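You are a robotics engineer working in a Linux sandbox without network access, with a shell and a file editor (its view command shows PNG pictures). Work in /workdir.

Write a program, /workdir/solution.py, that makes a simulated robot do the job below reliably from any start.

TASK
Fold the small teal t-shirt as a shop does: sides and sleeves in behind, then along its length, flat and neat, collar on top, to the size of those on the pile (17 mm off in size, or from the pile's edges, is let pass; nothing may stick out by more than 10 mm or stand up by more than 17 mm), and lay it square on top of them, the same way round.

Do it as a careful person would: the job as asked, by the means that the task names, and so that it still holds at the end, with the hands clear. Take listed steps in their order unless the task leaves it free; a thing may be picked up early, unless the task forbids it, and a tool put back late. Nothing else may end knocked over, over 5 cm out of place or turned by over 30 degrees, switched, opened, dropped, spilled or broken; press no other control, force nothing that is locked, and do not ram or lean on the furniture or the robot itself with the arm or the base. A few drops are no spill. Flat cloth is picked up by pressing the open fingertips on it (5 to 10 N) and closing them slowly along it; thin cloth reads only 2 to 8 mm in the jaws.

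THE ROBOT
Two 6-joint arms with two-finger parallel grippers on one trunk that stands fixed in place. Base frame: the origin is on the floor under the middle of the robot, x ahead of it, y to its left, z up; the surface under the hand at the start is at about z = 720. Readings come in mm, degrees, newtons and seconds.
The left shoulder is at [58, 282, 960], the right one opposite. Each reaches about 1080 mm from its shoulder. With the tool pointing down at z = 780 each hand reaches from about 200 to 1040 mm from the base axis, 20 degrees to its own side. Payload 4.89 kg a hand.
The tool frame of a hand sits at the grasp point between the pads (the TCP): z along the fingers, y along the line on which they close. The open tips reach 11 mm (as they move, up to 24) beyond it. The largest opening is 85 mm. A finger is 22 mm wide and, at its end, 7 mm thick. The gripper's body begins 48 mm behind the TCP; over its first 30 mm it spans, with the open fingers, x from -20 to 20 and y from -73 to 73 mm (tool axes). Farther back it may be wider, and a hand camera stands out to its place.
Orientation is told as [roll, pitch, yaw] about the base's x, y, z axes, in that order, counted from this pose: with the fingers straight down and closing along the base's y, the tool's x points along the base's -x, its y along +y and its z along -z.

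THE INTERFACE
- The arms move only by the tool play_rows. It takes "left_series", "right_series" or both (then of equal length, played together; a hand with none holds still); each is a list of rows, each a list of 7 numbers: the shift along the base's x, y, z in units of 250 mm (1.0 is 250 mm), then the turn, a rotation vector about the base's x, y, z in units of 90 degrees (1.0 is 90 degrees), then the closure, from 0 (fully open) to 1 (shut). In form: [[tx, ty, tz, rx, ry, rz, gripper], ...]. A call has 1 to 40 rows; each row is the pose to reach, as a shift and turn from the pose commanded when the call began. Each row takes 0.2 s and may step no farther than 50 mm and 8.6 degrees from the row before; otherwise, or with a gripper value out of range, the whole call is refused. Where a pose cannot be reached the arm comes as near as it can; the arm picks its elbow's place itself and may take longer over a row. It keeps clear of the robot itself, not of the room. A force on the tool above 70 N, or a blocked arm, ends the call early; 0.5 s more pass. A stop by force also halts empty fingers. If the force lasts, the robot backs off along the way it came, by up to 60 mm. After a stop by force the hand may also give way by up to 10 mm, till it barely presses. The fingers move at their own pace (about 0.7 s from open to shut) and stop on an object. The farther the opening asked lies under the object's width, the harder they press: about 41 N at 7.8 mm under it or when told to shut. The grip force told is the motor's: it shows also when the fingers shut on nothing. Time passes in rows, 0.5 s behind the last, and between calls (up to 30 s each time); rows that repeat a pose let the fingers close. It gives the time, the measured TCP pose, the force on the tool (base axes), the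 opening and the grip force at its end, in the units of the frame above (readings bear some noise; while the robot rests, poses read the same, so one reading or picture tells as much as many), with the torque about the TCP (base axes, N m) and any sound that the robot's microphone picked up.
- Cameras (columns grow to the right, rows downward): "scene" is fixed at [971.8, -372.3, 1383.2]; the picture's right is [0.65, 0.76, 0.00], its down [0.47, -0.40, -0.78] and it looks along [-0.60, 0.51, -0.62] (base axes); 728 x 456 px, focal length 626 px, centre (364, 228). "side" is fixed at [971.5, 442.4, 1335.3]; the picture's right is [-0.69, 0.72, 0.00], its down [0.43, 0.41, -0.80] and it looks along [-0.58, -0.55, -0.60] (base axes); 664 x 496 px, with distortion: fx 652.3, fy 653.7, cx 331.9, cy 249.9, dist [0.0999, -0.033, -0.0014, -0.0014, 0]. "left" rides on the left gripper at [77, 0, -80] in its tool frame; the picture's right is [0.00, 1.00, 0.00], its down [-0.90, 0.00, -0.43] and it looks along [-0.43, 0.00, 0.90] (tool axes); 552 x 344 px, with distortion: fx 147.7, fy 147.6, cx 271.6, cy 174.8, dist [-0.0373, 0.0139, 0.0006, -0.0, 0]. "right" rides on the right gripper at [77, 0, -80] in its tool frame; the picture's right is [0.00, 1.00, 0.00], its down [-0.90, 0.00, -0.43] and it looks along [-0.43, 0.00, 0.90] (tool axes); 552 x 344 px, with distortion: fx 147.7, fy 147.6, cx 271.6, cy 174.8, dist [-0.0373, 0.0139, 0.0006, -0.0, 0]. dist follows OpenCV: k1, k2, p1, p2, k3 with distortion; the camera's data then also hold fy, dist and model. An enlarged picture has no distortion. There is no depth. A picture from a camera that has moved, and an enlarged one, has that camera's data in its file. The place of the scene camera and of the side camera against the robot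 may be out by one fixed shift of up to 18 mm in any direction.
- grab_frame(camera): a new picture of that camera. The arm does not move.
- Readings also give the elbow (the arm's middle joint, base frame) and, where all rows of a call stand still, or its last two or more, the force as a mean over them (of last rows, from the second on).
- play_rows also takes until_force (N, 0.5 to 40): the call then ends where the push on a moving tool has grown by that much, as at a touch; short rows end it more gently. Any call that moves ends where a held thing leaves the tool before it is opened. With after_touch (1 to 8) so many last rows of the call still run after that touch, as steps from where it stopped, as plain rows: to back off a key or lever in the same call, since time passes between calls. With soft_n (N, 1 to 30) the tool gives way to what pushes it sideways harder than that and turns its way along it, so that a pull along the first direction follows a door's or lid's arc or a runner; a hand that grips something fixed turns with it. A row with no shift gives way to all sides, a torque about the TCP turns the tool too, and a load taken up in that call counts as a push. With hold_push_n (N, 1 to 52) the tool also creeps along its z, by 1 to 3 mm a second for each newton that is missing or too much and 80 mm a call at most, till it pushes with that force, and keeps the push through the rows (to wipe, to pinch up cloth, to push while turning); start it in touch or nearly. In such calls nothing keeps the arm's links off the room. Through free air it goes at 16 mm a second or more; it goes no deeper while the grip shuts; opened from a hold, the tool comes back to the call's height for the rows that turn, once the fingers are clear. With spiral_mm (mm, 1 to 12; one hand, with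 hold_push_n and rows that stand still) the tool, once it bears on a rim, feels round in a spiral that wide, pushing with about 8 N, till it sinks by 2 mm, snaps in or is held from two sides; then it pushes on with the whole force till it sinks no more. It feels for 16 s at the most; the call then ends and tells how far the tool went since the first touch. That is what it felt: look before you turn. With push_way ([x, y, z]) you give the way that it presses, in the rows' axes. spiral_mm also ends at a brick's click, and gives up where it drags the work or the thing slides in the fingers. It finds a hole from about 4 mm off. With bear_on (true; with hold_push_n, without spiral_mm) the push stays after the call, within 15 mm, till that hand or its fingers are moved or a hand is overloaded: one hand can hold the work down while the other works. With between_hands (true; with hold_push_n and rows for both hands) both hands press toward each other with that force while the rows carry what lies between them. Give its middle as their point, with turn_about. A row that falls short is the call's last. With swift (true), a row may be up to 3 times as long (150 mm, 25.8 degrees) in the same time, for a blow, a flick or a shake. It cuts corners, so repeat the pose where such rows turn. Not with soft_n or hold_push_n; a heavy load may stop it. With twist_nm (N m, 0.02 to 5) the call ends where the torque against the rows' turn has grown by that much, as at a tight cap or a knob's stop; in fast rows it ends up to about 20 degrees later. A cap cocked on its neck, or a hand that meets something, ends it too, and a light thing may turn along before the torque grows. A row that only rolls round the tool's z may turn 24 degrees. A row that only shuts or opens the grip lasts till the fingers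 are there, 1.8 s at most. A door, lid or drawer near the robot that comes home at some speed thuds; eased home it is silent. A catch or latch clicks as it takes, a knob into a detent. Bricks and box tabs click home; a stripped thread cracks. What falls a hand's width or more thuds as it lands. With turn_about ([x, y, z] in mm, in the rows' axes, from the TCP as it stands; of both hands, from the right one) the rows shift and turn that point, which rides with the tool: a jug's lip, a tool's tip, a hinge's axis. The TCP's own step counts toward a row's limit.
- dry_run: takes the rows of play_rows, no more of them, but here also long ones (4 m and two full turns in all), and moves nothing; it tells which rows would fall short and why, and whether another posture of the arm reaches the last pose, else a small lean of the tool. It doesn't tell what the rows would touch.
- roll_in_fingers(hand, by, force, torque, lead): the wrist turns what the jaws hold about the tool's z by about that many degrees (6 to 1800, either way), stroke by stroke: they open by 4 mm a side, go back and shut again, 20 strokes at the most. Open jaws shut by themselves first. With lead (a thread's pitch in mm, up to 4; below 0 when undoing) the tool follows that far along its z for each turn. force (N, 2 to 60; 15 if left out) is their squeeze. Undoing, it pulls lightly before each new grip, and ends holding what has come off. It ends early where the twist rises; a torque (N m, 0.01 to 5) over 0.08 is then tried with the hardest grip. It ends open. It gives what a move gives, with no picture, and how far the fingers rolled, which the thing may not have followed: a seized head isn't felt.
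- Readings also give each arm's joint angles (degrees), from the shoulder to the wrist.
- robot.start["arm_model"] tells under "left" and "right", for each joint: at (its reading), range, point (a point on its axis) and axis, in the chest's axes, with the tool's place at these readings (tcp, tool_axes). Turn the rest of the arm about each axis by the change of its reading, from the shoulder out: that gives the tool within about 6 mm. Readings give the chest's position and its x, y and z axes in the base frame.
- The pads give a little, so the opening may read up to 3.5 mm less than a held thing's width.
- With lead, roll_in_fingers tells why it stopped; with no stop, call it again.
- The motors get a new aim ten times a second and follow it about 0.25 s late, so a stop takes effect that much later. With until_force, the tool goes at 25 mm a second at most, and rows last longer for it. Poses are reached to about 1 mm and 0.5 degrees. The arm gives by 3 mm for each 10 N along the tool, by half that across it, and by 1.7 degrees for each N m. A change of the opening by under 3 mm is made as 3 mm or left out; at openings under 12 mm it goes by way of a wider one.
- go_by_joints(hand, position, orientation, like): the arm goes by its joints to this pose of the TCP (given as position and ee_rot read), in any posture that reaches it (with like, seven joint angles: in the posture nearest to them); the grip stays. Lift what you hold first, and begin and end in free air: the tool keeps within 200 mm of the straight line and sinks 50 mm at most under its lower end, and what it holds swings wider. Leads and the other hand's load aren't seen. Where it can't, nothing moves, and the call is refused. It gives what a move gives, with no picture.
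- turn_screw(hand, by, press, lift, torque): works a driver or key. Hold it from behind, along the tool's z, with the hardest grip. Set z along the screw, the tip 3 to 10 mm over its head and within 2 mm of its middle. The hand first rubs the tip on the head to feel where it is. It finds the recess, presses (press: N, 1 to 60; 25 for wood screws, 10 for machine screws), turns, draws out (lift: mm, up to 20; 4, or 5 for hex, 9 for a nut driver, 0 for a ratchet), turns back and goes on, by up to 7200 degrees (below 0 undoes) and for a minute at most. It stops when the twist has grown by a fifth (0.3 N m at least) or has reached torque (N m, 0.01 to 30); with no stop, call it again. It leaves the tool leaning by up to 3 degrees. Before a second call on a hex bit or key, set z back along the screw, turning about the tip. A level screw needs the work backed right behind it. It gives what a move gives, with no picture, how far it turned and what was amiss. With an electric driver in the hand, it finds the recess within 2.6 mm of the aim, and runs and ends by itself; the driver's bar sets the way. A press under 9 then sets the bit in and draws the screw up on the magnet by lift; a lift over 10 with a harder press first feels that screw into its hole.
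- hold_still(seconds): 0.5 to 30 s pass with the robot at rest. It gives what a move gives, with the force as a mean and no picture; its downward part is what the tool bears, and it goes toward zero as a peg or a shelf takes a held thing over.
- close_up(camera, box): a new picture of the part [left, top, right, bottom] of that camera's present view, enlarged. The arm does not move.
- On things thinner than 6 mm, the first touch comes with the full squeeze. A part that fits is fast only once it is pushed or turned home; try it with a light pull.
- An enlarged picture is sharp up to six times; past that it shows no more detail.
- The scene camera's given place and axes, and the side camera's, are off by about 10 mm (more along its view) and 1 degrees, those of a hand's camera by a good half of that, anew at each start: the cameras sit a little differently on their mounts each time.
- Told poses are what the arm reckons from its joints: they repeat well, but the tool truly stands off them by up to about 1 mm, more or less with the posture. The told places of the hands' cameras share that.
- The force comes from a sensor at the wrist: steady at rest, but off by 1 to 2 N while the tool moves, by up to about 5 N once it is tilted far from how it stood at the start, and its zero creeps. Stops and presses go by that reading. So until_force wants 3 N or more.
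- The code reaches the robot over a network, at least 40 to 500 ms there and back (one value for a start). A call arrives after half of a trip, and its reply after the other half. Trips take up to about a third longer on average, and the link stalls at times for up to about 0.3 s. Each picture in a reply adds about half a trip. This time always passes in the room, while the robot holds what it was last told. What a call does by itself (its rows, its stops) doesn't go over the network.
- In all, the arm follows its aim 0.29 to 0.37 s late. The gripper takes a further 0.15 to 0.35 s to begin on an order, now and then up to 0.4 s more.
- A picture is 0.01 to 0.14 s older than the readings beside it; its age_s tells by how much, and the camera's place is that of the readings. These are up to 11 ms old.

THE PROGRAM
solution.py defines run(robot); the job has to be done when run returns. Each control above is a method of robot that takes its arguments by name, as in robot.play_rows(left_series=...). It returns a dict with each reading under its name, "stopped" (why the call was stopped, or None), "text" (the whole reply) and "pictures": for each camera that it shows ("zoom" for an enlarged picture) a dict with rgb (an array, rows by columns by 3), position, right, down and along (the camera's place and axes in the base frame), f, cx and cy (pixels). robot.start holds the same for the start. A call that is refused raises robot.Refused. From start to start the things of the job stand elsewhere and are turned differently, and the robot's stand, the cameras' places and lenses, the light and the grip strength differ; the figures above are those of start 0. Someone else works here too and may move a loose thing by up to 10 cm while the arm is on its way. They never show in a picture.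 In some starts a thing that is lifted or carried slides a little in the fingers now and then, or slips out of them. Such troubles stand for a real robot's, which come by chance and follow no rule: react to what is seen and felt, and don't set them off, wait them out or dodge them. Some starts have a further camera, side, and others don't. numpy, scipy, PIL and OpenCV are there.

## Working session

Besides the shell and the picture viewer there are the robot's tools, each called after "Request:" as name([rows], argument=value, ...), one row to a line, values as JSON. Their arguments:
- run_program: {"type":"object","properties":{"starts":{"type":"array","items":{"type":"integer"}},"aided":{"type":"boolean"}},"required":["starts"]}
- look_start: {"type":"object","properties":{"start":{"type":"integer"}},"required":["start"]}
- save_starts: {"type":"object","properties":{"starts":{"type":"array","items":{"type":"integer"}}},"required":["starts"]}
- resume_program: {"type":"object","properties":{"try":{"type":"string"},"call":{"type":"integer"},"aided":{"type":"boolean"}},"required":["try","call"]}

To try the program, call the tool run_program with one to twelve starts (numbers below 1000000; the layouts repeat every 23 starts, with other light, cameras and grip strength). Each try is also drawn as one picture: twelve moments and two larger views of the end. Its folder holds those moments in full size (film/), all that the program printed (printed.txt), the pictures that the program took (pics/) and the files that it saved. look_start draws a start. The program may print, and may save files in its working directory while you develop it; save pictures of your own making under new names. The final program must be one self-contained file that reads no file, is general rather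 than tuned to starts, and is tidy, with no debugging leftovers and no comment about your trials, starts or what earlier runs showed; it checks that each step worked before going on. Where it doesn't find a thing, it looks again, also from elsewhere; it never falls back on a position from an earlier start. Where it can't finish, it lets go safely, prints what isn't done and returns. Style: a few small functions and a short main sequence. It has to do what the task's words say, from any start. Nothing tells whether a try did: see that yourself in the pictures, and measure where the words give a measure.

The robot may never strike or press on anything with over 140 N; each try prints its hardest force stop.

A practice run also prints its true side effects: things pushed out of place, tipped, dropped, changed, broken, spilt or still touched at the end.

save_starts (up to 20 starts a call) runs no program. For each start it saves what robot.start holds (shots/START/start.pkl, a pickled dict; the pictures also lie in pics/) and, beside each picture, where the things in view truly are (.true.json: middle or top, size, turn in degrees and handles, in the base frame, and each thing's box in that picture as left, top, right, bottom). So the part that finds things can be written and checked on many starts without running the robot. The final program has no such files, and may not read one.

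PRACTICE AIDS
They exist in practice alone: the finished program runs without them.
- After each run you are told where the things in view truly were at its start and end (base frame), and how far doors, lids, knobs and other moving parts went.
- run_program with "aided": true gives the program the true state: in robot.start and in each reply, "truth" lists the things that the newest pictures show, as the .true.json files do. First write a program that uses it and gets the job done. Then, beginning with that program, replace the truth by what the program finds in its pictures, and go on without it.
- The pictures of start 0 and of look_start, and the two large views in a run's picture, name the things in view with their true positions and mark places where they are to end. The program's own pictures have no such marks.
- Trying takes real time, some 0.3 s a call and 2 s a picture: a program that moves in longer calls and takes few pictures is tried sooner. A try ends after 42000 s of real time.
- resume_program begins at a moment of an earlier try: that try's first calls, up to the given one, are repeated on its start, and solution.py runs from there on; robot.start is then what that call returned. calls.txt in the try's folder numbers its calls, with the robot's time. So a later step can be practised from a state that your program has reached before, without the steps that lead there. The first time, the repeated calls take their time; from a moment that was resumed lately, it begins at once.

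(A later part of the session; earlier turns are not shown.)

```bash
cd /workdir/dev; sed -n 1,420p p_act.py
```

```text
# ---------------------------------------------------------------- looking

def parked(hand):
    return pose((250, 385 * SIDE[hand]), 300, gap=OPEN)


def approach(arms, spots):
    """Brings hands to these poses from above, once the other hand, unless it holds cloth, has gone aside."""
    ways = {hand: [arms.raised(hand, 90)] + [parked(hand)] * 3 for hand in HANDS if arms.at[hand][6] > 0}
    arms.move({**ways, **{hand: [arms.raised(hand, 90)] * 2 + [spot] * 2 for hand, spot in spots.items()}})


def view_from(arms, hand, spot):
    approach(arms, {hand: spot})
    return arms.picture(hand)


def look(arms, centre, hand=None, z=6, height=385):
    """The shirt's points, seen from above a place, or else from places round it."""
    for shift in [(0, 0), (-120, 0), (120, 0), (0, -150), (0, 150)]:
        spot = pose(np.add(centre, shift), height, gap=OPEN)
        eye = hand or max(HANDS, key=lambda h: arms.spare_reach(h, spot)[0])
        arms.last_view = view_from(arms, eye, spot)
        points = shirt_points(arms, arms.last_view, z)
        if points is not None:
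            return points
    raise Failed('the teal shirt is nowhere to be seen')


def look_at_pile(arms, centre, height):
    for shift in [(0, 40), (-90, 90), (90, 90), (0, 160)]:
        arms.last_view = view_from(arms, 'right', pose(np.add(centre, shift), 380, gap=OPEN))
        found = pile_points(arms, arms.last_view, height - RIM)
        if found:
            return pile_box(*found)
    raise Failed('the pile was not found')


def pile_height(arms, pictures):
    """How high the pile is, from where the rays to the middle of its top shirt meet."""
    found = [(arms.camera(picture)[0], pile_points(arms, picture, 50)) for picture in pictures]
    cameras, middles = np.array([(camera, [*pile_box(*top).centre, 50]) for camera, top in found if top]).swapaxes(0, 1)
    slopes = (middles - cameras) / (middles - cameras)[:, 2:]
    slopes -= slopes.mean(0)
    return 50 + RIM - (slopes * middles).sum() / ((slopes ** 2).sum() + 1e-4)


def first_look(arms):
    """Sets the table frame roughly, with the heap straight ahead; returns the heap's place."""
    pictures = [dict(arms.robot.start['pictures'][hand], hand=hand) for hand in HANDS]
    for yaw, lean in [(0, -20), (0, 20), (60, 0), (-60, 0), (0, 0)]:
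        patches = [shirt_points(arms, p, 25, centre=(600, 0), half=(500, 800)) for p in pictures]
        if any(patch is not None for patch in patches):
            heap = np.vstack([patch for patch in patches if patch is not None]).mean(0)
            edge = find_edge(arms, pictures, heap)
            if edge:
                arms.shift_frame(*edge)
                return np.array([np.linalg.norm(heap - edge[0]), 0])
        arms.move({hand: [pose(arms.at[hand], 385, yaw, (lean, 0), OPEN)] * 2 for hand in HANDS})
        pictures += [arms.picture(hand) for hand in HANDS]
    raise Failed("the shirt and the table's edge were not found")


def survey(arms):
    """Calibrates the cameras and sets the table frame; returns the heap's place, the pile's box and its height."""
    heap = first_look(arms)
    pictures = []
    for x, y, z, yaw, lean in [(-60, 215, 385, 0, 0), (0, 190, 330, -75, 0), (0, 230, 260, 0, 14), (0, 250, 340, 65, 0)]:
        arms.move({hand: [pose(heap + (x, y * SIDE[hand]), z, yaw * SIDE[hand], (lean, 0), OPEN)] * 2 for hand in HANDS})
        pictures += [arms.picture(hand) for hand in HANDS]
    calibrate(arms, pictures)
    edge = find_edge(arms, pictures, heap)
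    if edge:
        arms.shift_frame(*edge)
    sightings = [found[0].mean(0) for found in (pile_points(arms, picture, 50) for picture in pictures) if found]
    pile = look_at_pile(arms, np.median(sightings, 0) if sightings else (250, -350), 60)
    half = (abs(pile.axis[0]) * pile.width + abs(pile.axis[1]) * pile.length) / 2
    arms.wall[1] = table_end(arms, pictures[1::2], pile.centre[1] - half - 25) - WALL_GAP
    pictures += [arms.last_view, view_from(arms, 'right', pose(pile.centre + (0, 170), 350, gap=OPEN))]
    height = pile_height(arms, pictures)
    pile = look_at_pile(arms, pile.centre, height)
    leftmost = left_bound(arms, pictures[::2], 200) - SPAN / 2 - 25
    between_arms = (arms.base['left'][1] + arms.base['right'][1]) / 2
    lane = min(max(between_arms, pile.centre[1] + half + SPAN / 2 + 45), leftmost)
    arms.wall[1] -= lane
    arms.shift_frame((0, lane), 0)
    return heap - (0, lane), pile._replace(centre=pile.centre - (0, lane)), height


# ---------------------------------------------------------------- handling cloth

def over_edge(arms, hand, grip, bite):
    """The pose with the open fingertips pressed down, one on the table and one inside the cloth's edge."""
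    z = np.interp(bite.gap, [30, 47], [-0.4, -1.4])
    for swing in (0, 15, -15, 30, -30, 45, -45):
        outward = toward(heading(grip.outward) + swing)
        lean = grip.lean - outward * bite.tilt
        target = pose(grip.edge - grip.outward * (bite.depth - bite.gap / 2), z, jaw_yaw(outward, grip.yaw), lean, bite.gap)
        target = arms.leaned(hand, target, perp(outward), 16)[0]
        if arms.spare_reach(hand, target)[0] > 10:
            stretch = perp(outward) * (target[4:6] @ perp(outward))
            return target + pose(unit(stretch) * min(6, np.linalg.norm(stretch) / 2), 0)    # it stands on the fingers' corners
    raise Failed(f'the {hand} hand does not reach the cloth')


def seen_closely(arms, hand, grip):
    """The grip, set on the cloth's edge or corner as the hovering hand sees it."""
    points = shirt_points(arms, arms.picture(hand), centre=grip.edge, half=(70, 70), res=1.0)
    if points is not None:
        ahead, aside = (points - grip.edge) @ grip.outward, np.abs((points - grip.edge) @ perp(grip.outward))
        best = np.argmax(ahead - 0.9 * aside - 99 * (aside > 15))
        if abs(ahead[best]) < 30 and aside[best] <= 15:
            return grip._replace(edge=points[best])
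    return grip


def pinch(arms, grips, bite, refine=True):
    """Presses the open fingertips across the cloth's edge, shuts them and lifts a little; retries a miss."""
    if any(np.linalg.norm(a.edge - b.edge) < 80 for a, b in combinations(grips.values(), 2)):
        raise Failed('the places to pinch lie too close together')
    for deeper in (0, 5, 10):
        approach(arms, {hand: over_edge(arms, hand, grip, bite) + pose((0, 0), 110) for hand, grip in grips.items()})
        down = {hand: over_edge(arms, hand, seen_closely(arms, hand, grip) if refine else grip,
                                bite._replace(depth=bite.depth + deeper, gap=bite.gap + deeper)) for hand, grip in grips.items()}
        if not arms.move({hand: [spot + pose((0, 0), 18), spot, spot] for hand, spot in down.items()}, step=[48, 11, 48]):
            continue
        ease = {hand: (-grip.outward * bite.shove, np.clip((arms.push(hand) - bite.force) * 0.33, -2.5, 3))
                for hand, grip in grips.items()}
        arms.move({hand: [arms.shifted(hand, xy, up), arms.shifted(hand, xy, up, 0), arms.shifted(hand, xy, 17, 0)]
                   for hand, (xy, up) in ease.items()})
        grips = {hand: grip for hand, grip in grips.items() if not arms.holds(hand)}
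        if not grips:
            return
    raise Failed('the cloth could not be pinched')


def let_go(arms, onward, gap=28, up=70):
    """Opens the hands and draws them off the cloth, each along its own way."""
    arms.move({hand: [arms.shifted(hand, gap=gap), arms.shifted(hand, way * 26, 6, gap), arms.shifted(hand, way * 34, up, gap)]
               for hand, way in onward.items()})


def carry(arms, ways, step=48):
    """Moves hands that hold cloth, and checks that they got there and still hold it."""
    if not arms.move(ways, step):
        raise Failed('an arm was stopped while carrying the shirt')
    if not all(arms.holds(hand) for hand in ways):
        raise Failed('the shirt slipped from the fingers')


def hang_and_lay(arms, span, goal, yaws):
    """Lifts the shirt clear, pulls it taut and drags it in over the table's edge; returns how far short it ended."""
    def abreast(*stations):
        return {hand: [pose((x, goal[1] + SIDE[hand] * span / 2), z, yaws[hand], (lean, 0)) for x, z, lean in stations]
                for hand in HANDS}

    carry(arms, {hand: [arms.raised(hand, 110), *way] for hand, way in abreast((0, 450, 0)).items()})
    arms.move({hand: [arms.shifted(hand, LEFT * SIDE[hand] * 60)] for hand in HANDS}, step=3, until_force=3)
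    span = arms.at['left'][1] - arms.at['right'][1] - 5
    last = goal[0]
    while last > 0 and not all(arms.reaches(hand, way[0], 36) for hand, way in abreast((last, 8, -15)).items()):
        last -= 10
    for out, low in [(-80, 110), (-70, 190), (-50, 260), (-10, 320), (50, 340)]:
        dip = [(out - 10, 380, 0), (out, low, 0), (out + 10 + low, 40, -15)]
        if arms.can_move(abreast(*dip)):
            break
    carry(arms, abreast(*dip, (last, 8, -15)))
    return goal[0] - last


def drag_on(arms, distance):
    """Finishes a lay that one arm cannot reach to: the other drags by the middle of the leading edge."""
    hand = max(HANDS, key=lambda h: arms.spare_reach(h, pose(arms.at[h], 0))[0])
    middle = (arms.at['left'][:2] + arms.at['right'][:2]) / 2
    let_go(arms, {hand: AHEAD}, 44)
    points = look(arms, middle + (-60, SIDE[hand] * 120), hand)
    pinch(arms, {hand: Grip(extreme(points[np.abs(points[:, 1] - middle[1]) < 8], AHEAD), AHEAD, -90 * SIDE[hand])}, HEM)
    let_go(arms, {OTHER[hand]: AHEAD}, 44)
    carry(arms, {hand: [pose(arms.at[hand][:2] + AHEAD * distance, 8, arms.at[hand][3], (-15, 0))]})
    let_go(arms, {hand: AHEAD}, 44)


def lay_out(arms, span, goal, yaws):
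    short = hang_and_lay(arms, span, goal, yaws)
    if short > 45:
        drag_on(arms, short)
    else:
        let_go(arms, {hand: AHEAD for hand in HANDS}, TUNE['lay_gap'], 150)


def turn_over(arms, targets, height, bow=(0, 0)):
    """Carries the held edges over in an arc, which may bow aside."""
    reach = max(np.linalg.norm(target[:2] - arms.at[hand][:2]) for hand, target in targets.items())
    share = np.linspace(0, 1, int(reach / 35) + 3)[1:, None]
    along, up = share / 2 + (1 - np.cos(np.pi * share)) / 4, pose(bow, height - 16) * np.abs(np.sin(np.pi * share)) ** 0.6
    carry(arms, {hand: list(arms.at[hand] + (target - arms.at[hand]) * along + up) for hand, target in targets.items()})


# ---------------------------------------------------------------- spreading

FACING = {hand: -90 * SIDE[hand] for hand in HANDS}


def take_heap(arms, points):
    """Pinches the two tips of the shirt that lie farthest apart, and returns the distance between the hands."""
    hull = cv2.convexHull(points.astype(np.float32))[:, 0]
    tips = sorted(max(combinations(hull, 2), key=lambda pair: np.linalg.norm(pair[0] - pair[1])), key=lambda tip: -tip[1])
    across = -perp(unit(tips[0] - tips[1]))
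    grips = {}
    for hand, tip, inset in zip(HANDS, tips, (20, 28)):
        middle = tip + inset * unit(points[np.linalg.norm(points - tip, axis=1) < 55].mean(0) - tip)
        grips[hand] = Grip(middle, across, heading(across) + FACING[hand], perp(across) * -8 * SIDE[hand])
    pinch(arms, grips, HEAP, refine=False)
    return np.linalg.norm(arms.at['left'][:2] - arms.at['right'][:2])


def open_up(arms, points):
    """Shakes the heap out by its tips, then by its sleeves, so that it lies open with the hem near."""
    hang_and_lay(arms, take_heap(arms, points), (400, 0), FACING)
    held = arms.at['left'][:2]
    let_go(arms, {'left': AHEAD}, 44)
    points = look(arms, (held[0] - 170, held[1] + 30), 'left')
    distance = np.linalg.norm(points - held, axis=1)
    sleeve = extreme(points[(distance > 130) & (distance < 205)], unit((-0.3, 1)))
    pinch(arms, {'left': Grip(sleeve + AHEAD * 12, LEFT, 0)}, LOOSE_SLEEVE)
    lay_out(arms, 370, (400, 0), FACING)


def hem_place(arms, pile):
    """Where the hem is to lie: far in but in easy reach, with the shirt clear of the pile."""
    def drawback(place):
        end, lane = place
        gap = min(clearance(pile, (x, lane - (SPAN / 2 if x < end - 290 else 165))) for x in range(0, end, 20))
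        strain = max(20 - arms.spare_reach(hand, pose((end + 10, lane + 85 * SIDE[hand]), 0))[0] for hand in HANDS)
        return (3 * max(0, 50 - gap) + np.interp(strain, [30, 110, 400], [0, 50, 1200])
                + np.interp(end, [390, 430, 480], [65, 20, 0]) - 0.1 * lane)

    return min(product(range(390, 481, 10), range(-100, 1, 10)), key=drawback)


def hem_corners(points, outward):
    """The corners of the edge that faces this way, by the side they lie on."""
    corners = {hand: extreme(points, outward + LEFT * SIDE[hand] * 0.8) for hand in HANDS}
    if not 250 < np.linalg.norm(corners['left'] - corners['right']) < 360:
        raise Failed('the hem does not lie open')
    return corners


def lay_by_hem(arms, points, way, goal):
    """Takes the hem, which faces this way, by its corners and lays the shirt out again, collar near."""
    corners = hem_corners(points, way)
    along = unit(corners['left'] - corners['right'])
    outward = -perp(along) * way[0]
    pinch(arms, {hand: Grip(corners[hand] - along * SIDE[hand] * 16, outward, FACING[hand]) for hand in HANDS}, HEM)
    lay_out(arms, 260, goal, FACING)


def turn_by_hem(arms, points, goal):
    """Takes each near hem corner with the opposite hand and lays the shirt out again, collar near, same face up."""
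    corners = hem_corners(points, -AHEAD)
    outward = perp(unit(corners['left'] - corners['right']))
    first = max(HANDS, key=lambda h: arms.spare_reach(h, pose(corners[h] + AHEAD * 250, 0))[0]
                + arms.spare_reach(OTHER[h], pose(corners[h], 0))[0])
    second, side = OTHER[first], SIDE[first]
    inward = perp(outward) * -side
    pinch(arms, {first: Grip(corners[second] + inward * 16, outward, -90 * side)}, HEM._replace(**TUNE['hem']))
    start = arms.at[first]
    carry(arms, {first: [pose(corners[first] + toward(heading(-inward) + side * angle) * radius, z, start[3] + side * angle)
                         for angle, radius, z in [(12, 265, 70), (45, 230, 130), (85, 230, 120)]]})
    near = shirt_points(arms, view_from(arms, second, pose(corners[first], 150, -90 * side, gap=32)),
                        centre=corners[first], half=(90, 90), res=1.0)
    corner = corners[first] if near is None else extreme(near, outward + inward * 0.6)
    pinch(arms, {second: Grip(corner - inward * 16, outward, -90 * side)}, HEM._replace(**TUNE['hem']))
    middle = (arms.at[first][:2] + arms.at[second][:2]) / 2
    carry(arms, {hand: [pose(middle + toward(side * angle) * 115 * (1 if hand == first else -1), z, side * yaw)
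                        for angle, z, yaw in [(0, 200, 0 if hand == first else -40), (45, 380, 45), (90, 450, 90)]]
                 for hand in HANDS})
    lay_out(arms, 260, goal, dict.fromkeys(HANDS, 90 * side))


def body_box(points):
    """The flat shirt's box, its axis from the middle of the hem end to the middle of the collar."""
    box = fit_box(points, -AHEAD, (0.1, 0.5))
    stations = np.array([-0.3 * box.length, box.length / 2 - 20])
    middle = profile(points, box.centre, box.axis, stations).mean(1)
    slope = np.diff(middle)[0] / np.diff(stations)[0]
    return box._replace(centre=box.centre + perp(box.axis) * (middle[0] - slope * stations[0]),
                        axis=unit(box.axis + slope * perp(box.axis)))


def lies_flat(points):
    """Whether the outline is that of a spread t-shirt with the collar near."""
    body = body_box(points)
    widths = np.diff(profile(points, body.centre, body.axis, np.array([-0.4, -0.1, 0.22, 0.48]) * body.length))[:, 0]
    return (body.axis[0] < -0.97 and 420 < body.length < 465 and widths[:2].min() > 285
            and widths[2] > 370 and widths[3] < 180)


def spread(arms, heap, pile):
    """Brings the shirt to lie flat and face down, collar near; returns its points."""
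    goal = hem_place(arms, pile)
    open_up(arms, look(arms, heap, z=8, height=330))
    points = look(arms, (220, 0))
    if shows_print(arms, arms.last_view):
        lay_by_hem(arms, points, -AHEAD, goal)
    else:
        turn_by_hem(arms, points, goal)
    for tries_left in (2, 1, 0):
        points = look(arms, (goal[0] - 200, goal[1]))
        if shows_print(arms, arms.last_view):
            raise Failed('the shirt lies face up')
        if lies_flat(points) and (len(points) * 4 > AREA or not tries_left):
            return points
        if tries_left:
            lay_by_hem(arms, points, AHEAD, goal)
    raise Failed('the shirt does not lie flat')


# ---------------------------------------------------------------- folding

def side_bound(points, body, hand, station):
    """How far out the cloth reaches on this hand's side, at a distance from the collar's end."""
    bounds = profile(points, body.centre, body.axis, body.length / 2 - station + np.arange(-15, 16, 5))
    return abs(np.median(bounds[:, int(hand == 'right')]))


def fold_side(arms, flat, points, hand, crease, pile):
    """Turns one side over, first by its edge, then by its sleeve, to a crease so far from the flat shirt's middle."""
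    def place(station, out):
        return body.centre + body.axis * (body.length / 2 - station) + outward * out

    def station_of(cloth):
        return (place(0, 0) - cloth) @ body.axis

    def sleeve_tip(cloth, beyond=0):
        return extreme(cloth[(station_of(cloth) > beyond) & (station_of(cloth) < 200)], outward)

    body = body_box(flat)
    outward = -perp(body.axis) * SIDE[hand]
    station = body.length - TUNE['station']
    edge = side_bound(points, body, hand, station)
    pinch(arms, {hand: Grip(place(station, edge), outward, 0)}, SIDE_EDGE._replace(**TUNE['edge']))
    target = place(station - TUNE['edge_slack'], 2 * crease - edge + SIDE_EDGE.depth + TUNE['edge_roll'])
    turn_over(arms, {hand: pose(target, 16, arms.at[hand][3], outward * TUNE['edge_lean'])}, TUNE['edge_arc'])
    let_go(arms, {hand: -outward})

    points = look(arms, body.centre, hand)
    dragged = np.clip(station_of(sleeve_tip(points)) - station_of(sleeve_tip(flat)), 15, 58)
    tip = sleeve_tip(points, TUNE['sleeve_at'] + min(dragged, 50))
    inset = max(0, 52 - clearance(pile, tip))
    pinch(arms, {hand: Grip(tip - outward * inset, outward, 0)}, SLEEVE._replace(**TUNE['sleeve']), refine=not inset)
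    span = (arms.at[hand][:2] - body.centre) @ outward
    station = station_of(arms.at[hand][:2]) - dragged + np.interp(span + inset, [180, 200], TUNE['e'])
    target = pose(place(station, 2 * crease - span + TUNE['sleeve_short']), 24, arms.at[hand][3])
    turn_over(arms, {hand: target}, TUNE['arc'], -body.axis * dragged * TUNE['bow'])
    for gain, lean in [(1.5, 0), (2, TUNE['sleeve_lean'])]:
        near = shirt_points(arms, arms.wide_picture(hand), centre=place(120, crease), half=(130, 70), res=1.0)
        excess = 0 if near is None else side_bound(near, body, hand, 85) - crease
        target = target + pose(-outward * np.clip(gain * excess, 0, 40), 0, 0, outward * lean)
        carry(arms, {hand: [target]})
    let_go(arms, {hand: -outward})


def fold_sides(arms, flat, pile):
    """Folds both sides in, to the pile's width; returns the strip's points."""
    body, crease = body_box(flat), (pile.width - TUNE['narrower']) / 2
    fold_side(arms, flat, flat, 'left', crease, pile)
    points = look(arms, body.centre)
    done = np.mean([side_bound(points, body, 'left', station) for station in (70, 110, 150)])
    fold_side(arms, flat, points, 'right', crease + np.clip((crease - done) / 2, -5, 4), pile)
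    points = look(arms, body.centre, z=10)
    if np.ptp(points @ perp(fit_box(points, -AHEAD).axis)) > pile.width + 60:
        raise Failed('the sides did not stay folded')
    return points


def fold_length(arms, points, pile):
    """Turns the hem over onto the collar end; returns the packet's box, its axis toward the crease."""
    strip = fit_box(points, -AHEAD, (0.5, 0.87))
    sideways = {hand: -perp(strip.axis) * SIDE[hand] for hand in HANDS}
    crease = strip.centre + strip.axis * (strip.length / 2 - pile.length - TUNE['short'])
    middle = np.median(profile(points, strip.centre, strip.axis, np.arange(30, 131, 20) - strip.length / 2).mean(1))
    across = (points - strip.centre) @ perp(strip.axis) - middle
    pinch(arms, {hand: Grip(extreme(points[np.abs(across + SIDE[hand] * TUNE['straight']) < 5], -strip.axis),
                            -strip.axis, FACING[hand], way * -9) for hand, way in sideways.items()}, STRIP._replace(**TUNE['corner']))
    apart = (arms.at['left'][:2] - arms.at['right'][:2]) @ sideways['left']
    turn_over(arms, {hand: pose(crease + strip.axis * ((crease - arms.at[hand][:2]) @ strip.axis) + way * apart / 2, TUNE['length_z'],
                                arms.at[hand][3], strip.axis * -TUNE['length_lean'] - way * 9)
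                     for hand, way in sideways.items()}, TUNE['length_arc'])
    let_go(arms, dict.fromkeys(HANDS, strip.axis))
    along = (look(arms, strip.centre + strip.axis * strip.length / 4, z=14, height=300) - strip.centre) @ strip.axis
    ends = np.percentile(along, (1, 99.9)) + [-3, 2]
    if ends[1] - ends[0] > pile.length + 60:
        raise Failed('the length fold did not hold')
    return Box(strip.centre + strip.axis * ends.mean(), -strip.axis, ends[1] - ends[0], strip.width)


# ---------------------------------------------------------------- stacking

def shortfall(arms, hand, poses):
    return np.max([11 - arms.spare_reach(hand, poses), 1 - arms.room(hand, poses), np.zeros(len(poses))], 0)


def crease_pose(arms, hand, box, along, z, pitch, hold):
    """A pose on the crease. Reach and room are gained by pitching about it, as any other turn would skew the layers."""
    skew = hold.skew * toward(np.interp(z, [90, 125], [0, 90]))
    place = box.centre + box.axis * (along - skew[0]) + perp(box.axis) * hold.across
    pitches = np.arange(pitch - 15, np.interp(z, [0, 220], [46, 77]), 1.5)
    turns = (Rotation.from_euler('ZYX', [(heading(box.axis), -option, hold.slant) for option in pitches], degrees=True)
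             * Rotation.from_euler('z', FACING[hand], degrees=True))
    options = np.array([pose(place, z + skew[1], *attitude(turn)) for turn in turns])
    return options[np.argmin(shortfall(arms, hand, options) + np.abs(pitches - pitch) / 9)]


def laying_way(arms, hand, pile, height, length, hold, lack=0):
    """The poses that hang the shirt's ends over the pile's far edge and draw its crease to the near one."""
    far, near = pile.length / 2 + TUNE['far'] - 1.3 * lack, TUNE['fin'] - length / 2
    return np.array([crease_pose(arms, hand, pile, along, height + up, pitch, hold) for along, up, pitch in [
```

```bash
cd /workdir/dev; sed -n 420,520p p_act.py; echo ------; cat tail.py; echo -----; cat variants.py mk.sh; echo ----; cat mock2.py mockall.sh
```

```text
    return np.array([crease_pose(arms, hand, pile, along, height + up, pitch, hold) for along, up, pitch in [
        (far - 60, 260, 20), (far, 255, 20), (far, 185 + min(50, 2 * lack), 20),
        (near + 140, 165, 25), (near + 75, 90, 35), (near + 28, 26, 45), (near, 20, 45)]])


def choose_holds(arms, pile, height):
    """How the hands hold the crease, slanted as little as lets them lay it; also how much reach the left one lacks."""
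    def best(hand, slants, across):
        options = [Hold(slant, across * SIDE[hand]) for slant in slants]
        lacks = [shortfall(arms, hand, laying_way(arms, hand, pile, height, pile.length, hold)).max() for hold in options]
        return options[np.argmin(lacks)], min(lacks)

    right, cramped = best('right', range(5, -29, -3), TUNE['hold'])
    for across in (TUNE['hold'], 78):
        left, lack = best('left', range(max(-30, right.slant - 10), -31, -3), across)
        if lack == 0:
            break
    note('   = hold', right.slant, round(cramped), left.slant, left.across, round(lack))
    return {'left': left, 'right': right}, lack


def slide_pile(arms, pile, height, shift):
    """Slides the whole pile a little, with the fingertips pressed on its middle."""
    spot = pose(pile.centre - shift / 2, height, heading(pile.axis), gap=OPEN)
    approach(arms, {'right': spot + pose((0, 0), 60)})
    arms.move({'right': [spot + pose((0, 0), 25)]})
    arms.move({'right': [spot + pose((0, 0), -25)]}, step=3, until_force=3)
    arms.move({'right': [arms.shifted('right', shift)]}, step=8, hold_push_n=5)
    arms.resync('right')
    arms.move({'right': [arms.shifted('right', up=60)]})
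    return look_at_pile(arms, pile.centre + shift, height)


def stack(arms, packet, pile, height):
    """Lifts the folded shirt by its crease and lays it on the pile from the far edge, so that the collar comes on top."""
    holds, lack = choose_holds(arms, pile, height)
    if lack > 12:
        pile = slide_pile(arms, pile, height, unit(arms.base['left'][:2] - pile.centre) * min(lack + 5, NUDGE))
        holds, lack = choose_holds(arms, pile, height)
    pinch(arms, {hand: Grip(packet.centre + packet.axis * packet.length / 2 + perp(packet.axis) * hold.across, packet.axis,
                            heading(packet.axis) + FACING[hand], perp(packet.axis) * hold.slant) for hand, hold in holds.items()},
          CREASE._replace(**TUNE['crease']))
    middle = np.mean([arms.at[hand][:2] for hand in HANDS], 0)
    holds = {hand: Hold(round(arms.at[hand][4:6] @ perp(packet.axis)), (arms.at[hand][:2] - packet.centre) @ perp(packet.axis),
                        (arms.at[hand][:2] - middle) @ packet.axis) for hand in HANDS}
    carry(arms, {hand: [crease_pose(arms, hand, packet, along, height + up, 0, hold) for along, up in [(80, 70), (30, 190), (30, 260)]]
                 for hand, hold in holds.items()}, 35)
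    carry(arms, {hand: list(laying_way(arms, hand, pile, height, packet.length, hold, lack)) for hand, hold in holds.items()},
          [35, 35, 20] + [22] * 4)
    let_go(arms, dict.fromkeys(HANDS, -pile.axis), 26)
    return pile


def pat(arms, pile, height):
    """Presses the corners of the crease down."""
    spots = {hand: crease_pose(arms, hand, pile, TUNE['pat_in'] - pile.length / 2, height, 12,
                               Hold(hold.slant, SIDE[hand] * (pile.width / 2 - TUNE['pat_in']))) + pose((0, 0), 0, gap=12)
             for hand, hold in choose_holds(arms, pile, height)[0].items()}
    arms.move({hand: [spot + pose((0, 0), up) for up in (75, 40, TUNE['pat_z'], TUNE['pat_z'])] for hand, spot in spots.items()}, step=[48, 48, 12, 12])
    arms.move({hand: [spot + pose((0, 0), 80), spot + pose(pile.axis * 60 + LEFT * 60, 150)] for hand, spot in spots.items()})


def check_result(arms, pile, height):
    points = look(arms, pile.centre + (0, 30), 'right', z=height + 12, height=380) - pile.centre
    for way, size in [(pile.axis, pile.length), (perp(pile.axis), pile.width)]:
        ends = np.percentile(points @ way, (0.1, 99.9))
        if max(abs(ends[1] - ends[0] - size), *np.abs(np.abs(ends) - size / 2)) > TOLERANCE:
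            raise Failed("the shirt lies on the pile, but is off the pile's size or edges")
    if not shows_print(arms, arms.last_view):
        raise Failed('the shirt lies on the pile, but not with its front on top')


def withdraw(arms):
    """Sets down what the hands still hold and takes them clear."""
    holding = [hand for hand in HANDS if arms.at[hand][6] == 0]
    if holding:
        middle = np.mean([arms.at[hand][:2] for hand in holding], 0)
        if min(arms.at[hand][2] for hand in holding) > 120:
            arms.move({hand: [arms.shifted(hand, (200, 0) - middle, up) for up in (0, 60 - arms.at[hand][2])] for hand in holding})
        arms.move({hand: [arms.shifted(hand, gap=40)] * 2 for hand in holding})
    arms.move({hand: [arms.raised(hand, 150), parked(hand)] for hand in HANDS})


def run(robot):
    arms = Arms(robot)
    try:
        heap, pile, height = survey(arms)
        shirt = spread(arms, heap, pile)
        strip = fold_sides(arms, shirt, pile)
        packet = fold_length(arms, strip, pile)
        pile = look_at_pile(arms, pile.centre, height)
        pile = stack(arms, packet, pile, height)
        pat(arms, pile, height)
        check_result(arms, pile, height)
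    except (Failed, robot.Refused) as problem:
        print('Not done:', problem)
    withdraw(arms)
------


# ================================================================ dev only
import time, json, traceback, inspect
TUNE = dict(hem={}, edge={}, sleeve={}, corner={}, crease={}, lay_gap=32, station=55, edge_slack=4, edge_roll=-8, edge_lean=25, edge_arc=50,
            sleeve_at=100, sleeve_short=20, e=[-8, 3], far=25, arc=80, bow=0.4, sleeve_lean=45, narrower=15, straight=52, short=2, length_z=26, length_lean=35, length_arc=140,
            hold=66, fin=26, pat_in=20, pat_z=9)
VARIANTS = {}
#VARIANTS#
_T0 = time.time()
_ARMS = []


def note(*a):
    with open('log.txt', 'a') as f:
        print(*a, file=f)


class Spy:
    def __init__(s, robot):
        s.r, s.start, s.Refused, s.n, s.last = robot, robot.start, robot.Refused, 0, None
        s.truth(robot.start)

    def truth(s, r):
        for t in r.get('truth', []) or []:
            if 'teal' in t['name'] and _ARMS:
                L = lambda p: np.round(_ARMS[0].local(p)).astype(int).tolist()
                line = f"      T {[L(p) for p in t.get('own_corners', [])]} neck {L(t['neck']) if 'neck' in t else None} open {t.get('lies_open')} top {t.get('top_z')}"
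                if line != s.last:
                    note(line)
                s.last = line

    def __getattr__(s, name):
        def call(**k):
            r = getattr(s.r, name)(**k)
            s.n += 1
            who = '>'.join(f.function for f in inspect.stack()[1:7][::-1] if f.function not in ('g', '<lambda>', 'carried', 'laid', 'turned', 'move', 'run', '_run', 'carry', 'picture', '<module>', '<listcomp>', '<dictcomp>'))
            if name == 'play_rows':
                a = _ARMS[0]
                keep = a.reading, dict(a.at)
                a.reading = r
                out = []
                for h in HANDS:
                    if h + '_series' in k:
                        a.resync(h)
                        out.append(f"{h[0]}{np.round(a.at[h][:6]).astype(int).tolist()} F{r[h + '_force']} w{r[h + '_grip_width']}".replace(', ', ' '))
                a.reading, a.at = keep
                note(f"{s.n} [{time.time() - _T0:.0f}s t={r['t']:.1f}] {who}", *out, (r['stopped'] or '')[:60],
                     [l[:150] for l in r['text'].split('\n') if 'short' in l] or '')
            elif name == 'dry_run':
                note(s.n, 'dry', r['text'][:130])
            else:
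                note(s.n, name, k.get('camera'), who)
            s.truth(r)
            return r
        return call


_init, _run = Arms.__init__, run


def _spy_init(s, robot):
    _ARMS[:] = [s]
    _init(s, robot)


Arms.__init__ = _spy_init
_shift = Arms.shift_frame


def _spy_shift(s, *a):
    _shift(s, *a)
    note('FRAME', json.dumps([s.origin.round(1).tolist(), round(float(s.turn.as_rotvec(degrees=True)[2]), 2),
                              {h: m.round(2).tolist() for h, m in s.mount.items()}]))


Arms.shift_frame = _spy_shift


def _tell(name):
    f = globals()[name]

    def g(*a, **k):
        r = f(*a, **k)
        with np.printoptions(precision=2, suppress=True):
            note('   =', name, str(r).replace('array', '').replace('np.float64', '')[:260])
        return r
    globals()[name] = g


for _n in ('survey', 'look_at_pile', 'hem_place', 'lies_flat', 'hem_corners', 'seen_closely', 'hang_and_lay', 'side_bound', 'table_end', 'pile_height'):
    _tell(_n)


def _shot():
    r = _ARMS[0].robot
    r.grab_frame(camera='side' if 'side' in r.start['pictures'] else 'scene')


def _zoom(point, size=260):
    a = _ARMS[0]
    for cam in ('scene', 'side'):
        c = a.robot.start['pictures'].get(cam)
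        if c and 'position' in c:
            d = a.turn.apply(point) + a.origin - c['position']
            u, v, w = [d @ np.array(c[k]) for k in ('right', 'down', 'along')]
            x, y, r = c['cx'] + c['f'] * u / w, c['cy'] + c['f'] * v / w, c['f'] * size / w
            H, W = c['rgb'].shape[:2]
            box = [int(max(0, x - r)), int(max(0, y - r * .8)), int(min(W, x + r)), int(min(H, y + r * .8))]
            if box[2] - box[0] > 40 and box[3] - box[1] > 40:
                try:
                    a.robot.close_up(camera=cam, box=box)
                except Exception as e:
                    note('zoom', e)


_carry = carry


def carry(arms, ways, *a):
    _carry(arms, ways, *a)
    who = [f.function for f in inspect.stack()[1:3]]
    if 'stack' in who and arms.at['left'][2] < 150:
        p = np.mean([arms.at[h][:3] for h in ways], 0)
        _zoom(np.r_[p[:2] + (60 * (p[2] < 120), 0), max(p[2] - 110, 40)], 200)


_stack, _pat, _fold_side = stack, pat, fold_side


def print(*a):
    note('PRINT', *a)


def note(*a):
    with open('log.txt', 'a') as f:
        f.write(' '.join(map(str, a)) + '\n')


def _stereo(arms, pile, height):
    for dx, dy in ((35, 75), (35, -5), (-35, 35)):
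        spot = pose(pile.centre + (dx + 15, dy), height + 200, gap=OPEN)
        view_from(arms, 'right', spot)


def fold_side(arms, flat, points, hand, crease, pile):
    with np.printoptions(precision=3, suppress=True):
        note('   = body', body_box(flat), hand, round(crease, 1))
    _fold_side(arms, flat, points, hand, crease, pile)


def stack(arms, packet, pile, height):
    note('   = packet', packet, pile, height)
    return _stack(arms, packet, pile, height)


def pat(arms, pile, height):
    _pat(arms, pile, height)
    _stereo(arms, pile, height)
    arms.move({h: [parked(h)] for h in HANDS})
    _zoom(np.r_[pile.centre, height], 170)


def run(robot):
    key = tuple(round(x) for h in HANDS for x in robot.start[h + '_position'])
    TUNE.update(VARIANTS.get(key, {}))
    note('KEY', key, VARIANTS.get(key, {}))
    try:
        globals().get('experiment', _run)(Spy(robot))
    except Exception:
        note(traceback.format_exc())


def resumed(robot, frame):
    """Arms for a resumed try."""
    robot.start = dict(robot.start, pictures={h: dict(f=147.7, cx=271.6, cy=174.8) for h in HANDS + ('side',)})
    arms = Arms(robot)
    arms.mount = {h: np.array(m) for h, m in frame[2].items()}
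    arms.shift_frame(frame[0][:2], frame[1])
    for h in HANDS:
        w = robot.start[h + '_grip_width']
        arms.at[h][6] = 0 if w < 15 else min(w, OPEN)
    return arms
-----
V={2:dict(e=[-14,3]),6:dict(narrower=10),17:dict(narrower=10),22:dict(e=[-14,3]),4:dict(narrower=10,e=[-2,3])}
#!/bin/bash
cd /workdir/dev; python3 - $1 <<'P'
import pickle,os,sys
V={}
if os.path.exists('variants.py'): exec(open('variants.py').read())
K={}
for n,v in V.items():
    s=pickle.load(open(f'/workdir/shots/{n}/start.pkl','rb')); k=tuple(round(x) for h in('left','right') for x in s[h+'_position']); assert k not in K,n; K[k]=v
open('../solution.py','w').write(open('p_base.py').read()+open('p_act.py').read()+open('tail.py').read().replace('#VARIANTS#','VARIANTS = %r'%K)+(open(sys.argv[1]).read() if sys.argv[1:] else ''))
P
python3 -m py_compile ../solution.py && echo built
----
import sys,os,pickle,numpy as np,cv2,importlib.util
from scipy.spatial.transform import Rotation as Rot
import lay
os.chdir('/tmp')
class Refused(Exception): pass
SD={'left':1,'right':-1}
def links(hand,tcp,M):
    back=M[:,2]; s=SD[hand]; base=np.array([60,420*s,960.]); wrist=tcp+242*back; d=wrist-base
    a=np.arctan2(d[1],d[0])+s*np.arcsin(min(1,134/np.hypot(d[0],d[1])))
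    f=np.array([np.cos(a),np.sin(a),0]); across=np.array([-np.sin(a),np.cos(a),0]); link=np.cross(across,back); link/=np.linalg.norm(link)
    w2=wrist-100*link; w1=w2+s*127*across; u,v=(w1-base)@f,w1[2]-960; D=np.hypot(u,v)
    b=np.arctan2(v,u)+np.arccos(np.clip((425**2+D*D-392**2)/(2*425*D),-1,1)); el=base+425*(np.cos(b)*f+[0,0,np.sin(b)]); inn=-s*across
    j6=np.degrees(np.arctan2(-link@M[:,1],link@M[:,0]))
    return [(base+138*inn,el+138*inn),(el,el+160*inn),(el+7*inn,w1),(w1,w2+20*inn),(w2-20*link,wrist),(wrist+20*back,tcp+100*back),(tcp+100*back,tcp+20*back),(tcp+100*back,tcp+85*back-80*M[:,0])],817-D,j6,D
RAD=np.array([62,66,52,50,48,45,28,18])
def pts(L): t=np.linspace(0,1,10)[:,None]; return np.array([a+(b-a)*t for a,b in L])
class Mock:
    Refused=Refused
    def __init__(s,n):
        s.n=n; s.start=pickle.load(open(f'/workdir/shots/{n%23}/start.pkl','rb')); s.t=0; s.k=0; s.warn=[]
        s.p={h:np.array(s.start[h+'_position'],float) for h in SD}; s.R={h:Rot.from_euler('xyz',s.start[h+'_ee_rot'],degrees=True) for h in SD}; s.g={h:0 for h in SD}
    def rep(s,text=''):
        r={'t':s.t,'stopped':None,'text':text,'pictures':{'zoom':{}}}
        for h in s.p: r.update({h+'_position':s.p[h].tolist(),h+'_ee_rot':s.R[h].as_euler('xyz',degrees=True).tolist(),h+'_force':[0,0,5],h+'_grip_width':round(max(3,85*(1-s.g[h])),1)})
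        return r
    def go(s,S,dry,kw):
        p0=dict(s.p); R0=dict(s.R); p=dict(p0); R=dict(R0); n=len(next(iter(S.values()))); W={}
        assert n<=40 and all(len(v)==n for v in S.values())
        def w(k,v,i): W[k]=min(W.get(k,(1e9,)),(round(v),i))
        for i in range(n if 'until_force' not in kw else min(n,5 if len(S)==2 else 11)):
            for h,v in S.items():
                q=p0[h]+np.array(v[i][:3])*250; Q=Rot.from_rotvec(np.array(v[i][3:6])*np.pi/2)*R0[h]
                if np.linalg.norm(q-p[h])>50 or np.degrees((Q*R[h].inv()).magnitude())>8.6 or not 0<=v[i][6]<=1: w('REFUSED',0,i)
                p[h],R[h]=q,Q
                if not dry: s.g[h]=v[i][6]
            L={h:links(h,p[h],R[h].as_matrix()) for h in SD}; P={h:pts(L[h][0]) for h in SD}
            for h in S:
                if L[h][1]<1: w('short '+h,L[h][1],i)
                if L[h][3]<125: w('short near '+h,L[h][3],i)
                if abs(L[h][2])>172: w('J6 '+h,-abs(L[h][2]),i)
                T=lay.toT(s.n,P[h]); c=np.where(T[...,0]>385-RAD[:,None],T[...,1]+560-RAD[:,None],1e3)
                if c.min()<20: w(f'wall {h} {c.min(1).argmin()}',c.min(),i)
                c=P[h][3:,:,0]-130-RAD[3:,None]+1e3*(np.abs(P[h][3:,:,1])>300)
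                if c.min()<20: w('chest '+h,c.min(),i)
            D=np.linalg.norm(P['left'][:,None,:,None]-P['right'][None,:,None,:],axis=4).min((2,3))-RAD[:,None]-RAD[None]
            if D.min()<18: w('arms%d%d'%np.unravel_index(D.argmin(),D.shape),D.min(),i)
        if not dry:
            s.p,s.R=p,R; s.t+=n*.2+.5
            if W:
                import inspect
                s.warn.append((s.k,'>'.join(f.function for f in inspect.stack()[3:8][::-1] if f.function not in('move','carry','run','_run','g','call','<lambda>','carried','laid','turned')),W))
        return W
    def play_rows(s,left_series=None,right_series=None,**kw):
        s.k+=1; s.go({h:v for h,v in(('left',left_series),('right',right_series)) if v},False,kw); return dict(s.rep(),stopped='force' if 'until_force' in kw else None)
    def dry_run(s,left_series=None,right_series=None):
        s.k+=1; W=s.go({h:v for h,v in(('left',left_series),('right',right_series)) if v},True,{})
        return s.rep('short' if any(k.startswith(('short','chest')) or k.startswith('arms') and v[0]<5 for k,v in W.items()) else '')
    def close_up(s,camera,box): s.k+=1; return s.rep()
    def grab_frame(s,camera): s.k+=1; return dict(s.rep(),pictures={camera:{}})
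    def hold_still(s,seconds): s.k+=1; return s.rep()
OUT=np.array([(158,0),(158,250),(198,242),(243,325),(125,385),(50,425),(0,415)],float); OUT=np.vstack([OUT,(OUT*[-1,1])[::-1][1:]])
def fill(poly,res=2):
    lo=poly.min(0)-4; m=np.zeros(((np.ptp(poly,axis=0)+8)/res).astype(int)[::-1],np.uint8); cv2.fillPoly(m,[((poly-lo)/res).round().astype(np.int32)],1)
    return np.argwhere(m)[:,::-1]*res+lo
TPL=fill(OUT)
def setup(n):
    spec=importlib.util.spec_from_file_location('sol','/workdir/solution.py'); S=importlib.util.module_from_spec(spec); spec.loader.exec_module(S)
    m=Mock(n); hp=lay.heap(n); pl=lay.pile(n); st={'pts':fill(np.array(hp['corners'])[:,:2]),'lays':0}
    A=lambda:S._ARMS[0]
    loc=lambda p:A().local(np.c_[p,np.zeros(len(p))])[:,:2]
    glo=lambda p:(A().turn.apply(np.c_[p,np.zeros(len(p))])+A().origin)[:,:2]
    def shirt_points(arms,picture,z=6,centre=(250,0),half=(480,640),res=2):
        p=loc(st['pts']); p=p[(np.abs(p-centre)<half).all(1)]; return p if len(p)>50 else None
    def find_edge(arms,pictures,heap):
        h=lay.toT(n,glo(heap[None])[0]); e=loc(np.array([lay.fromT(n,(430,h[1])),lay.fromT(n,(530,h[1]))])); return e[0],S.heading(e[1]-e[0])
    def pile():
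        c=loc(np.array([pl['centre'][:2],pl['centre'][:2]+S.toward(pl['yaw']+90)])); ax=c[1]-c[0]; return S.Box(c[0],ax*np.sign(ax[0]),229,189)
    S.shirt_points=shirt_points; S.find_edge=find_edge; S.calibrate=lambda *a:None; S.pile_points=lambda *a:[pile().centre[None]]; S.pile_box=lambda *a:pile(); S.shows_print=lambda *a:False; S.lies_flat=lambda *a:True; S.AREA=0; S.check_result=lambda *a:None; S.hem_corners=lambda points,outward:{h:S.extreme(points,outward+S.LEFT*SD[h]*.8) for h in SD}
    S.pile_height=lambda *a:62
    S.table_end=lambda arms,*a:loc(np.array([lay.fromT(n,(600,-480))]))[0,1]
    S.left_bound=lambda arms,*a:loc(np.array([lay.fromT(n,(600,404))]))[0,1]
    def wrap(name,f):
        g0=getattr(S,name); setattr(S,name,lambda *a,**k:f(g0,*a,**k))
    def laid(f,arms,*a,**k):
        r=f(arms,*a,**k); st['lays']+=1; st['lane']=a[1][1]; x=arms.at['left'][0]
        st['pts']=glo(np.c_[x+10-TPL[:,1]*1.035,TPL[:,0]+a[1][1]] if abs(arms.at['left'][3]-arms.at['right'][3])<90 else np.c_[x-390+TPL[:,1],TPL[:,0]]); return r
    wrap('hang_and_lay',laid)
    def dragged(f,arms,d): r=f(arms,d); st['pts']=glo(loc(st['pts'])+[d,0]); return r
    wrap('drag_on',dragged)
    def turned(f,arms,targets,*a,**k):
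        h=list(targets)[0]; a0=np.mean([arms.at[h][:2] for h in targets],0); b=np.mean([t[:2] for t in targets.values()],0); r=f(arms,targets,*a,**k); p=loc(st['pts'])
        if len(targets)==1 and a0[0]>250: return r
        nrm=np.array([0,SD[h]]) if len(targets)==1 else np.array([1,0]); d=p@nrm-(93+SD[h]*st['lane'] if len(targets)==1 else (a0+b)[0]/2)
        st['pts']=glo(p-2*np.maximum(d,0)[:,None]*nrm); return r
    wrap('turn_over',turned)
    def slid(f,arms,p,h,shift):
        pl['centre']=np.array(pl['centre'],float); pl['centre'][:2]=glo((p.centre+shift)[None])[0]; return f(arms,p,h,shift)
    wrap('slide_pile',slid)
    return S,m,st,loc
if __name__=='__main__':
    for n in map(int,sys.argv[1:]):
        if os.path.exists('log.txt'): os.remove('log.txt')
        S,m,st,loc=setup(n); S.run(m); log=open('log.txt').read()
        print('==',n,'t %.0f calls %d'%(m.t,m.k),'origin',lay.toT(n,S._ARMS[0].origin).round(),'packet',np.ptp(loc(st['pts']),axis=0).round(),[l[5:] for l in log.split('\n') if 'hem_place' in l or '= hold' in l or 'PRINT' in l],log[log.index('Traceback'):][-250:].replace('\n',' ') if 'Traceback' in log else '')
        for w in m.warn: print('  ',*w)
#!/bin/bash
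cd /workdir/dev
one(){ python3 - $1 <<'P'
import sys,os
n=sys.argv[1]
sys.path.insert(0,'/workdir/dev')
src=open('/workdir/dev/mock2.py').read().replace("os.chdir('/tmp')","os.makedirs('/tmp/mk%s',exist_ok=True); os.chdir('/tmp/mk%s')"%(n,n))
exec(compile(src,'mock2','exec'),{'__name__':'__main__'})
P
}
export -f one
echo "$@" | tr ' ' '\n' | OMP_NUM_THREADS=1 xargs -P2 -I{} bash -c 'one {} > /tmp/mock_{}.txt 2>&1'
for s in "$@"; do cat /tmp/mock_$s.txt; done
```

```bash
cd /workdir/dev; cat m5.py m6.py end.py
```

```text
import sys,os,numpy as np,lay
from p_base import *
class R: pass
for n in range(23):
    B={h:lay.toT(n,np.array([60,420*s])) for h,s in SIDE.items()}
    pl=lay.pile(n); c=lay.toT(n,np.array(pl['centre'][:2])); e=lay.fromT(n,(530,0))-lay.fromT(n,(430,0)); ax=toward(pl['yaw']+90-heading(e)); ax*=np.sign(ax[0])
    L=c+ax*140+perp(ax)*66
    print(n,'L',B['left'].round(),'R',B['right'].round(),'pile',c.round(),round(heading(ax)),'dist far',round(np.linalg.norm(L-B['left'])),'near',round(np.linalg.norm(c-ax*88+perp(ax)*66-B['left'])))
import sys,os,importlib.util,numpy as np,lay,pickle
spec=importlib.util.spec_from_file_location('sol','/workdir/solution.py'); S=importlib.util.module_from_spec(spec); spec.loader.exec_module(S)
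S.note=lambda *a:None
def world(n):
    class R: start=pickle.load(open(f'/workdir/shots/{n}/start.pkl','rb'))
    a=S.Arms(R); e=lay.fromT(n,(530,0))-lay.fromT(n,(430,0)); a.shift_frame(lay.fromT(n,(430,0))[:2],S.heading(e)); a.wall[1]=-555
    pl=lay.pile(n); c=a.local(pl['centre'])[:2]; ax=S.toward(pl['yaw']+90-S.heading(e)); ax*=np.sign(ax[0])
    return a,S.Box(c,ax,229,189)
if __name__=='__main__':
  for n in range(23):
    a,p=world(n); out=f'{n:2d}'
    for h,L in(('right',(5,0,-5,-10,-15,-20,-25,-30,-35)),('left',(-5,-15,-20,-25,-30,-35,-40))):
        out+=' |'
        for s in L:
            w=S.laying_way(a,h,p,62,229,S.Hold(s,66*S.SIDE[h])); out+='%4d'%(a.room(h,w).min() if h=='right' else a.spare_reach(h,w).min())
        if h=='right': out+=' reach%4d st%d'%(a.spare_reach(h,w).min(),a.room(h,w).argmin())
        else: out+=' st%d room%4d'%(a.spare_reach(h,w).argmin(),a.room(h,w).min())
    print(out)
import sys
from fin import *
exec(open('p_act.py').read())
def last_pile(L):
    m=re.findall(r'= look_at_pile Box\(centre=\((.*?)\), axis=\((.*?)\), length=\((.*?)\), width=\((.*?)\)\)',L)[-1]
    return Box(*[np.array(eval(x)) for x in m])
if __name__=='__main__':
  run=sys.argv[1]; S=sys.argv[2:] or sorted([d.split('start')[1] for d in glob.glob(f'../runs/{run}_start*')],key=int); ims=[]
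  for s in S:
    d=f'../runs/{run}_start{s}'; a,P=pics(d); L=open(d+'/log.txt').read(); m=packet_of(L)
    fn=[p for p in P if 'check_result' in p[1]][-1:]
    if not fn: print(s,'no end',re.findall('PRINT.*',L)); continue
    h=m[-1]; pile=last_pile(L); b=framed(a,pile.centre,pile.axis); p=fn[0]
    pts=shirt_points(b,dict(load(p[2]),hand=p[3]),h+12,centre=(0,0),half=(170,150),res=1.0)
    x=np.percentile(pts[:,0],(.03,99.97)); y=np.percentile(pts[:,1],(.03,99.97))
    pr=profile(pts,np.zeros(2),AHEAD,[-85,-40,0,40,75])
    sh=[pts[abs(pts[:,1]-c)<3][:,0].max() for c in(72,-72)]
    out='s%-3s size %3.0f x %3.0f | near %3.0f far %3.0f left %3.0f right %3.0f | L %s R %s shoulders %3.0f %3.0f'%(s,np.ptp(x),np.ptp(y),-x[0]-114.5,x[1]-114.5,y[1]-94.5,-y[0]-94.5,(pr[:,1]-94.5).round().astype(int),(-pr[:,0]-94.5).round().astype(int),*sh)
    t=re.findall(r'^      T (\[\[.*?\]\]) neck (\[.*?\]) open \S+ top (\S+)',L,re.M)
    if t:
        Q=np.array(eval(t[-1][0])+[eval(t[-1][1])],float); F=lambda q:'(%d %d)'%((q[:2]-pile.centre)@pile.axis,(q[:2]-pile.centre)@perp(pile.axis))
        out+=' hem '+F(Q[0])+F(Q[1])+' neck '+F(Q[4])+' top %d'%(float(t[-1][2])-782)
    print(out)
    im=tile(b,p[2],p[3],(0,0),(150,125),0.8,h+12,f's{s}',0); cv2.rectangle(im,(156-118,187-143),(156+118,187+143),(255,255,255),1); ims.append(im)
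  mont(ims,6,'v.png',(312,375))
```

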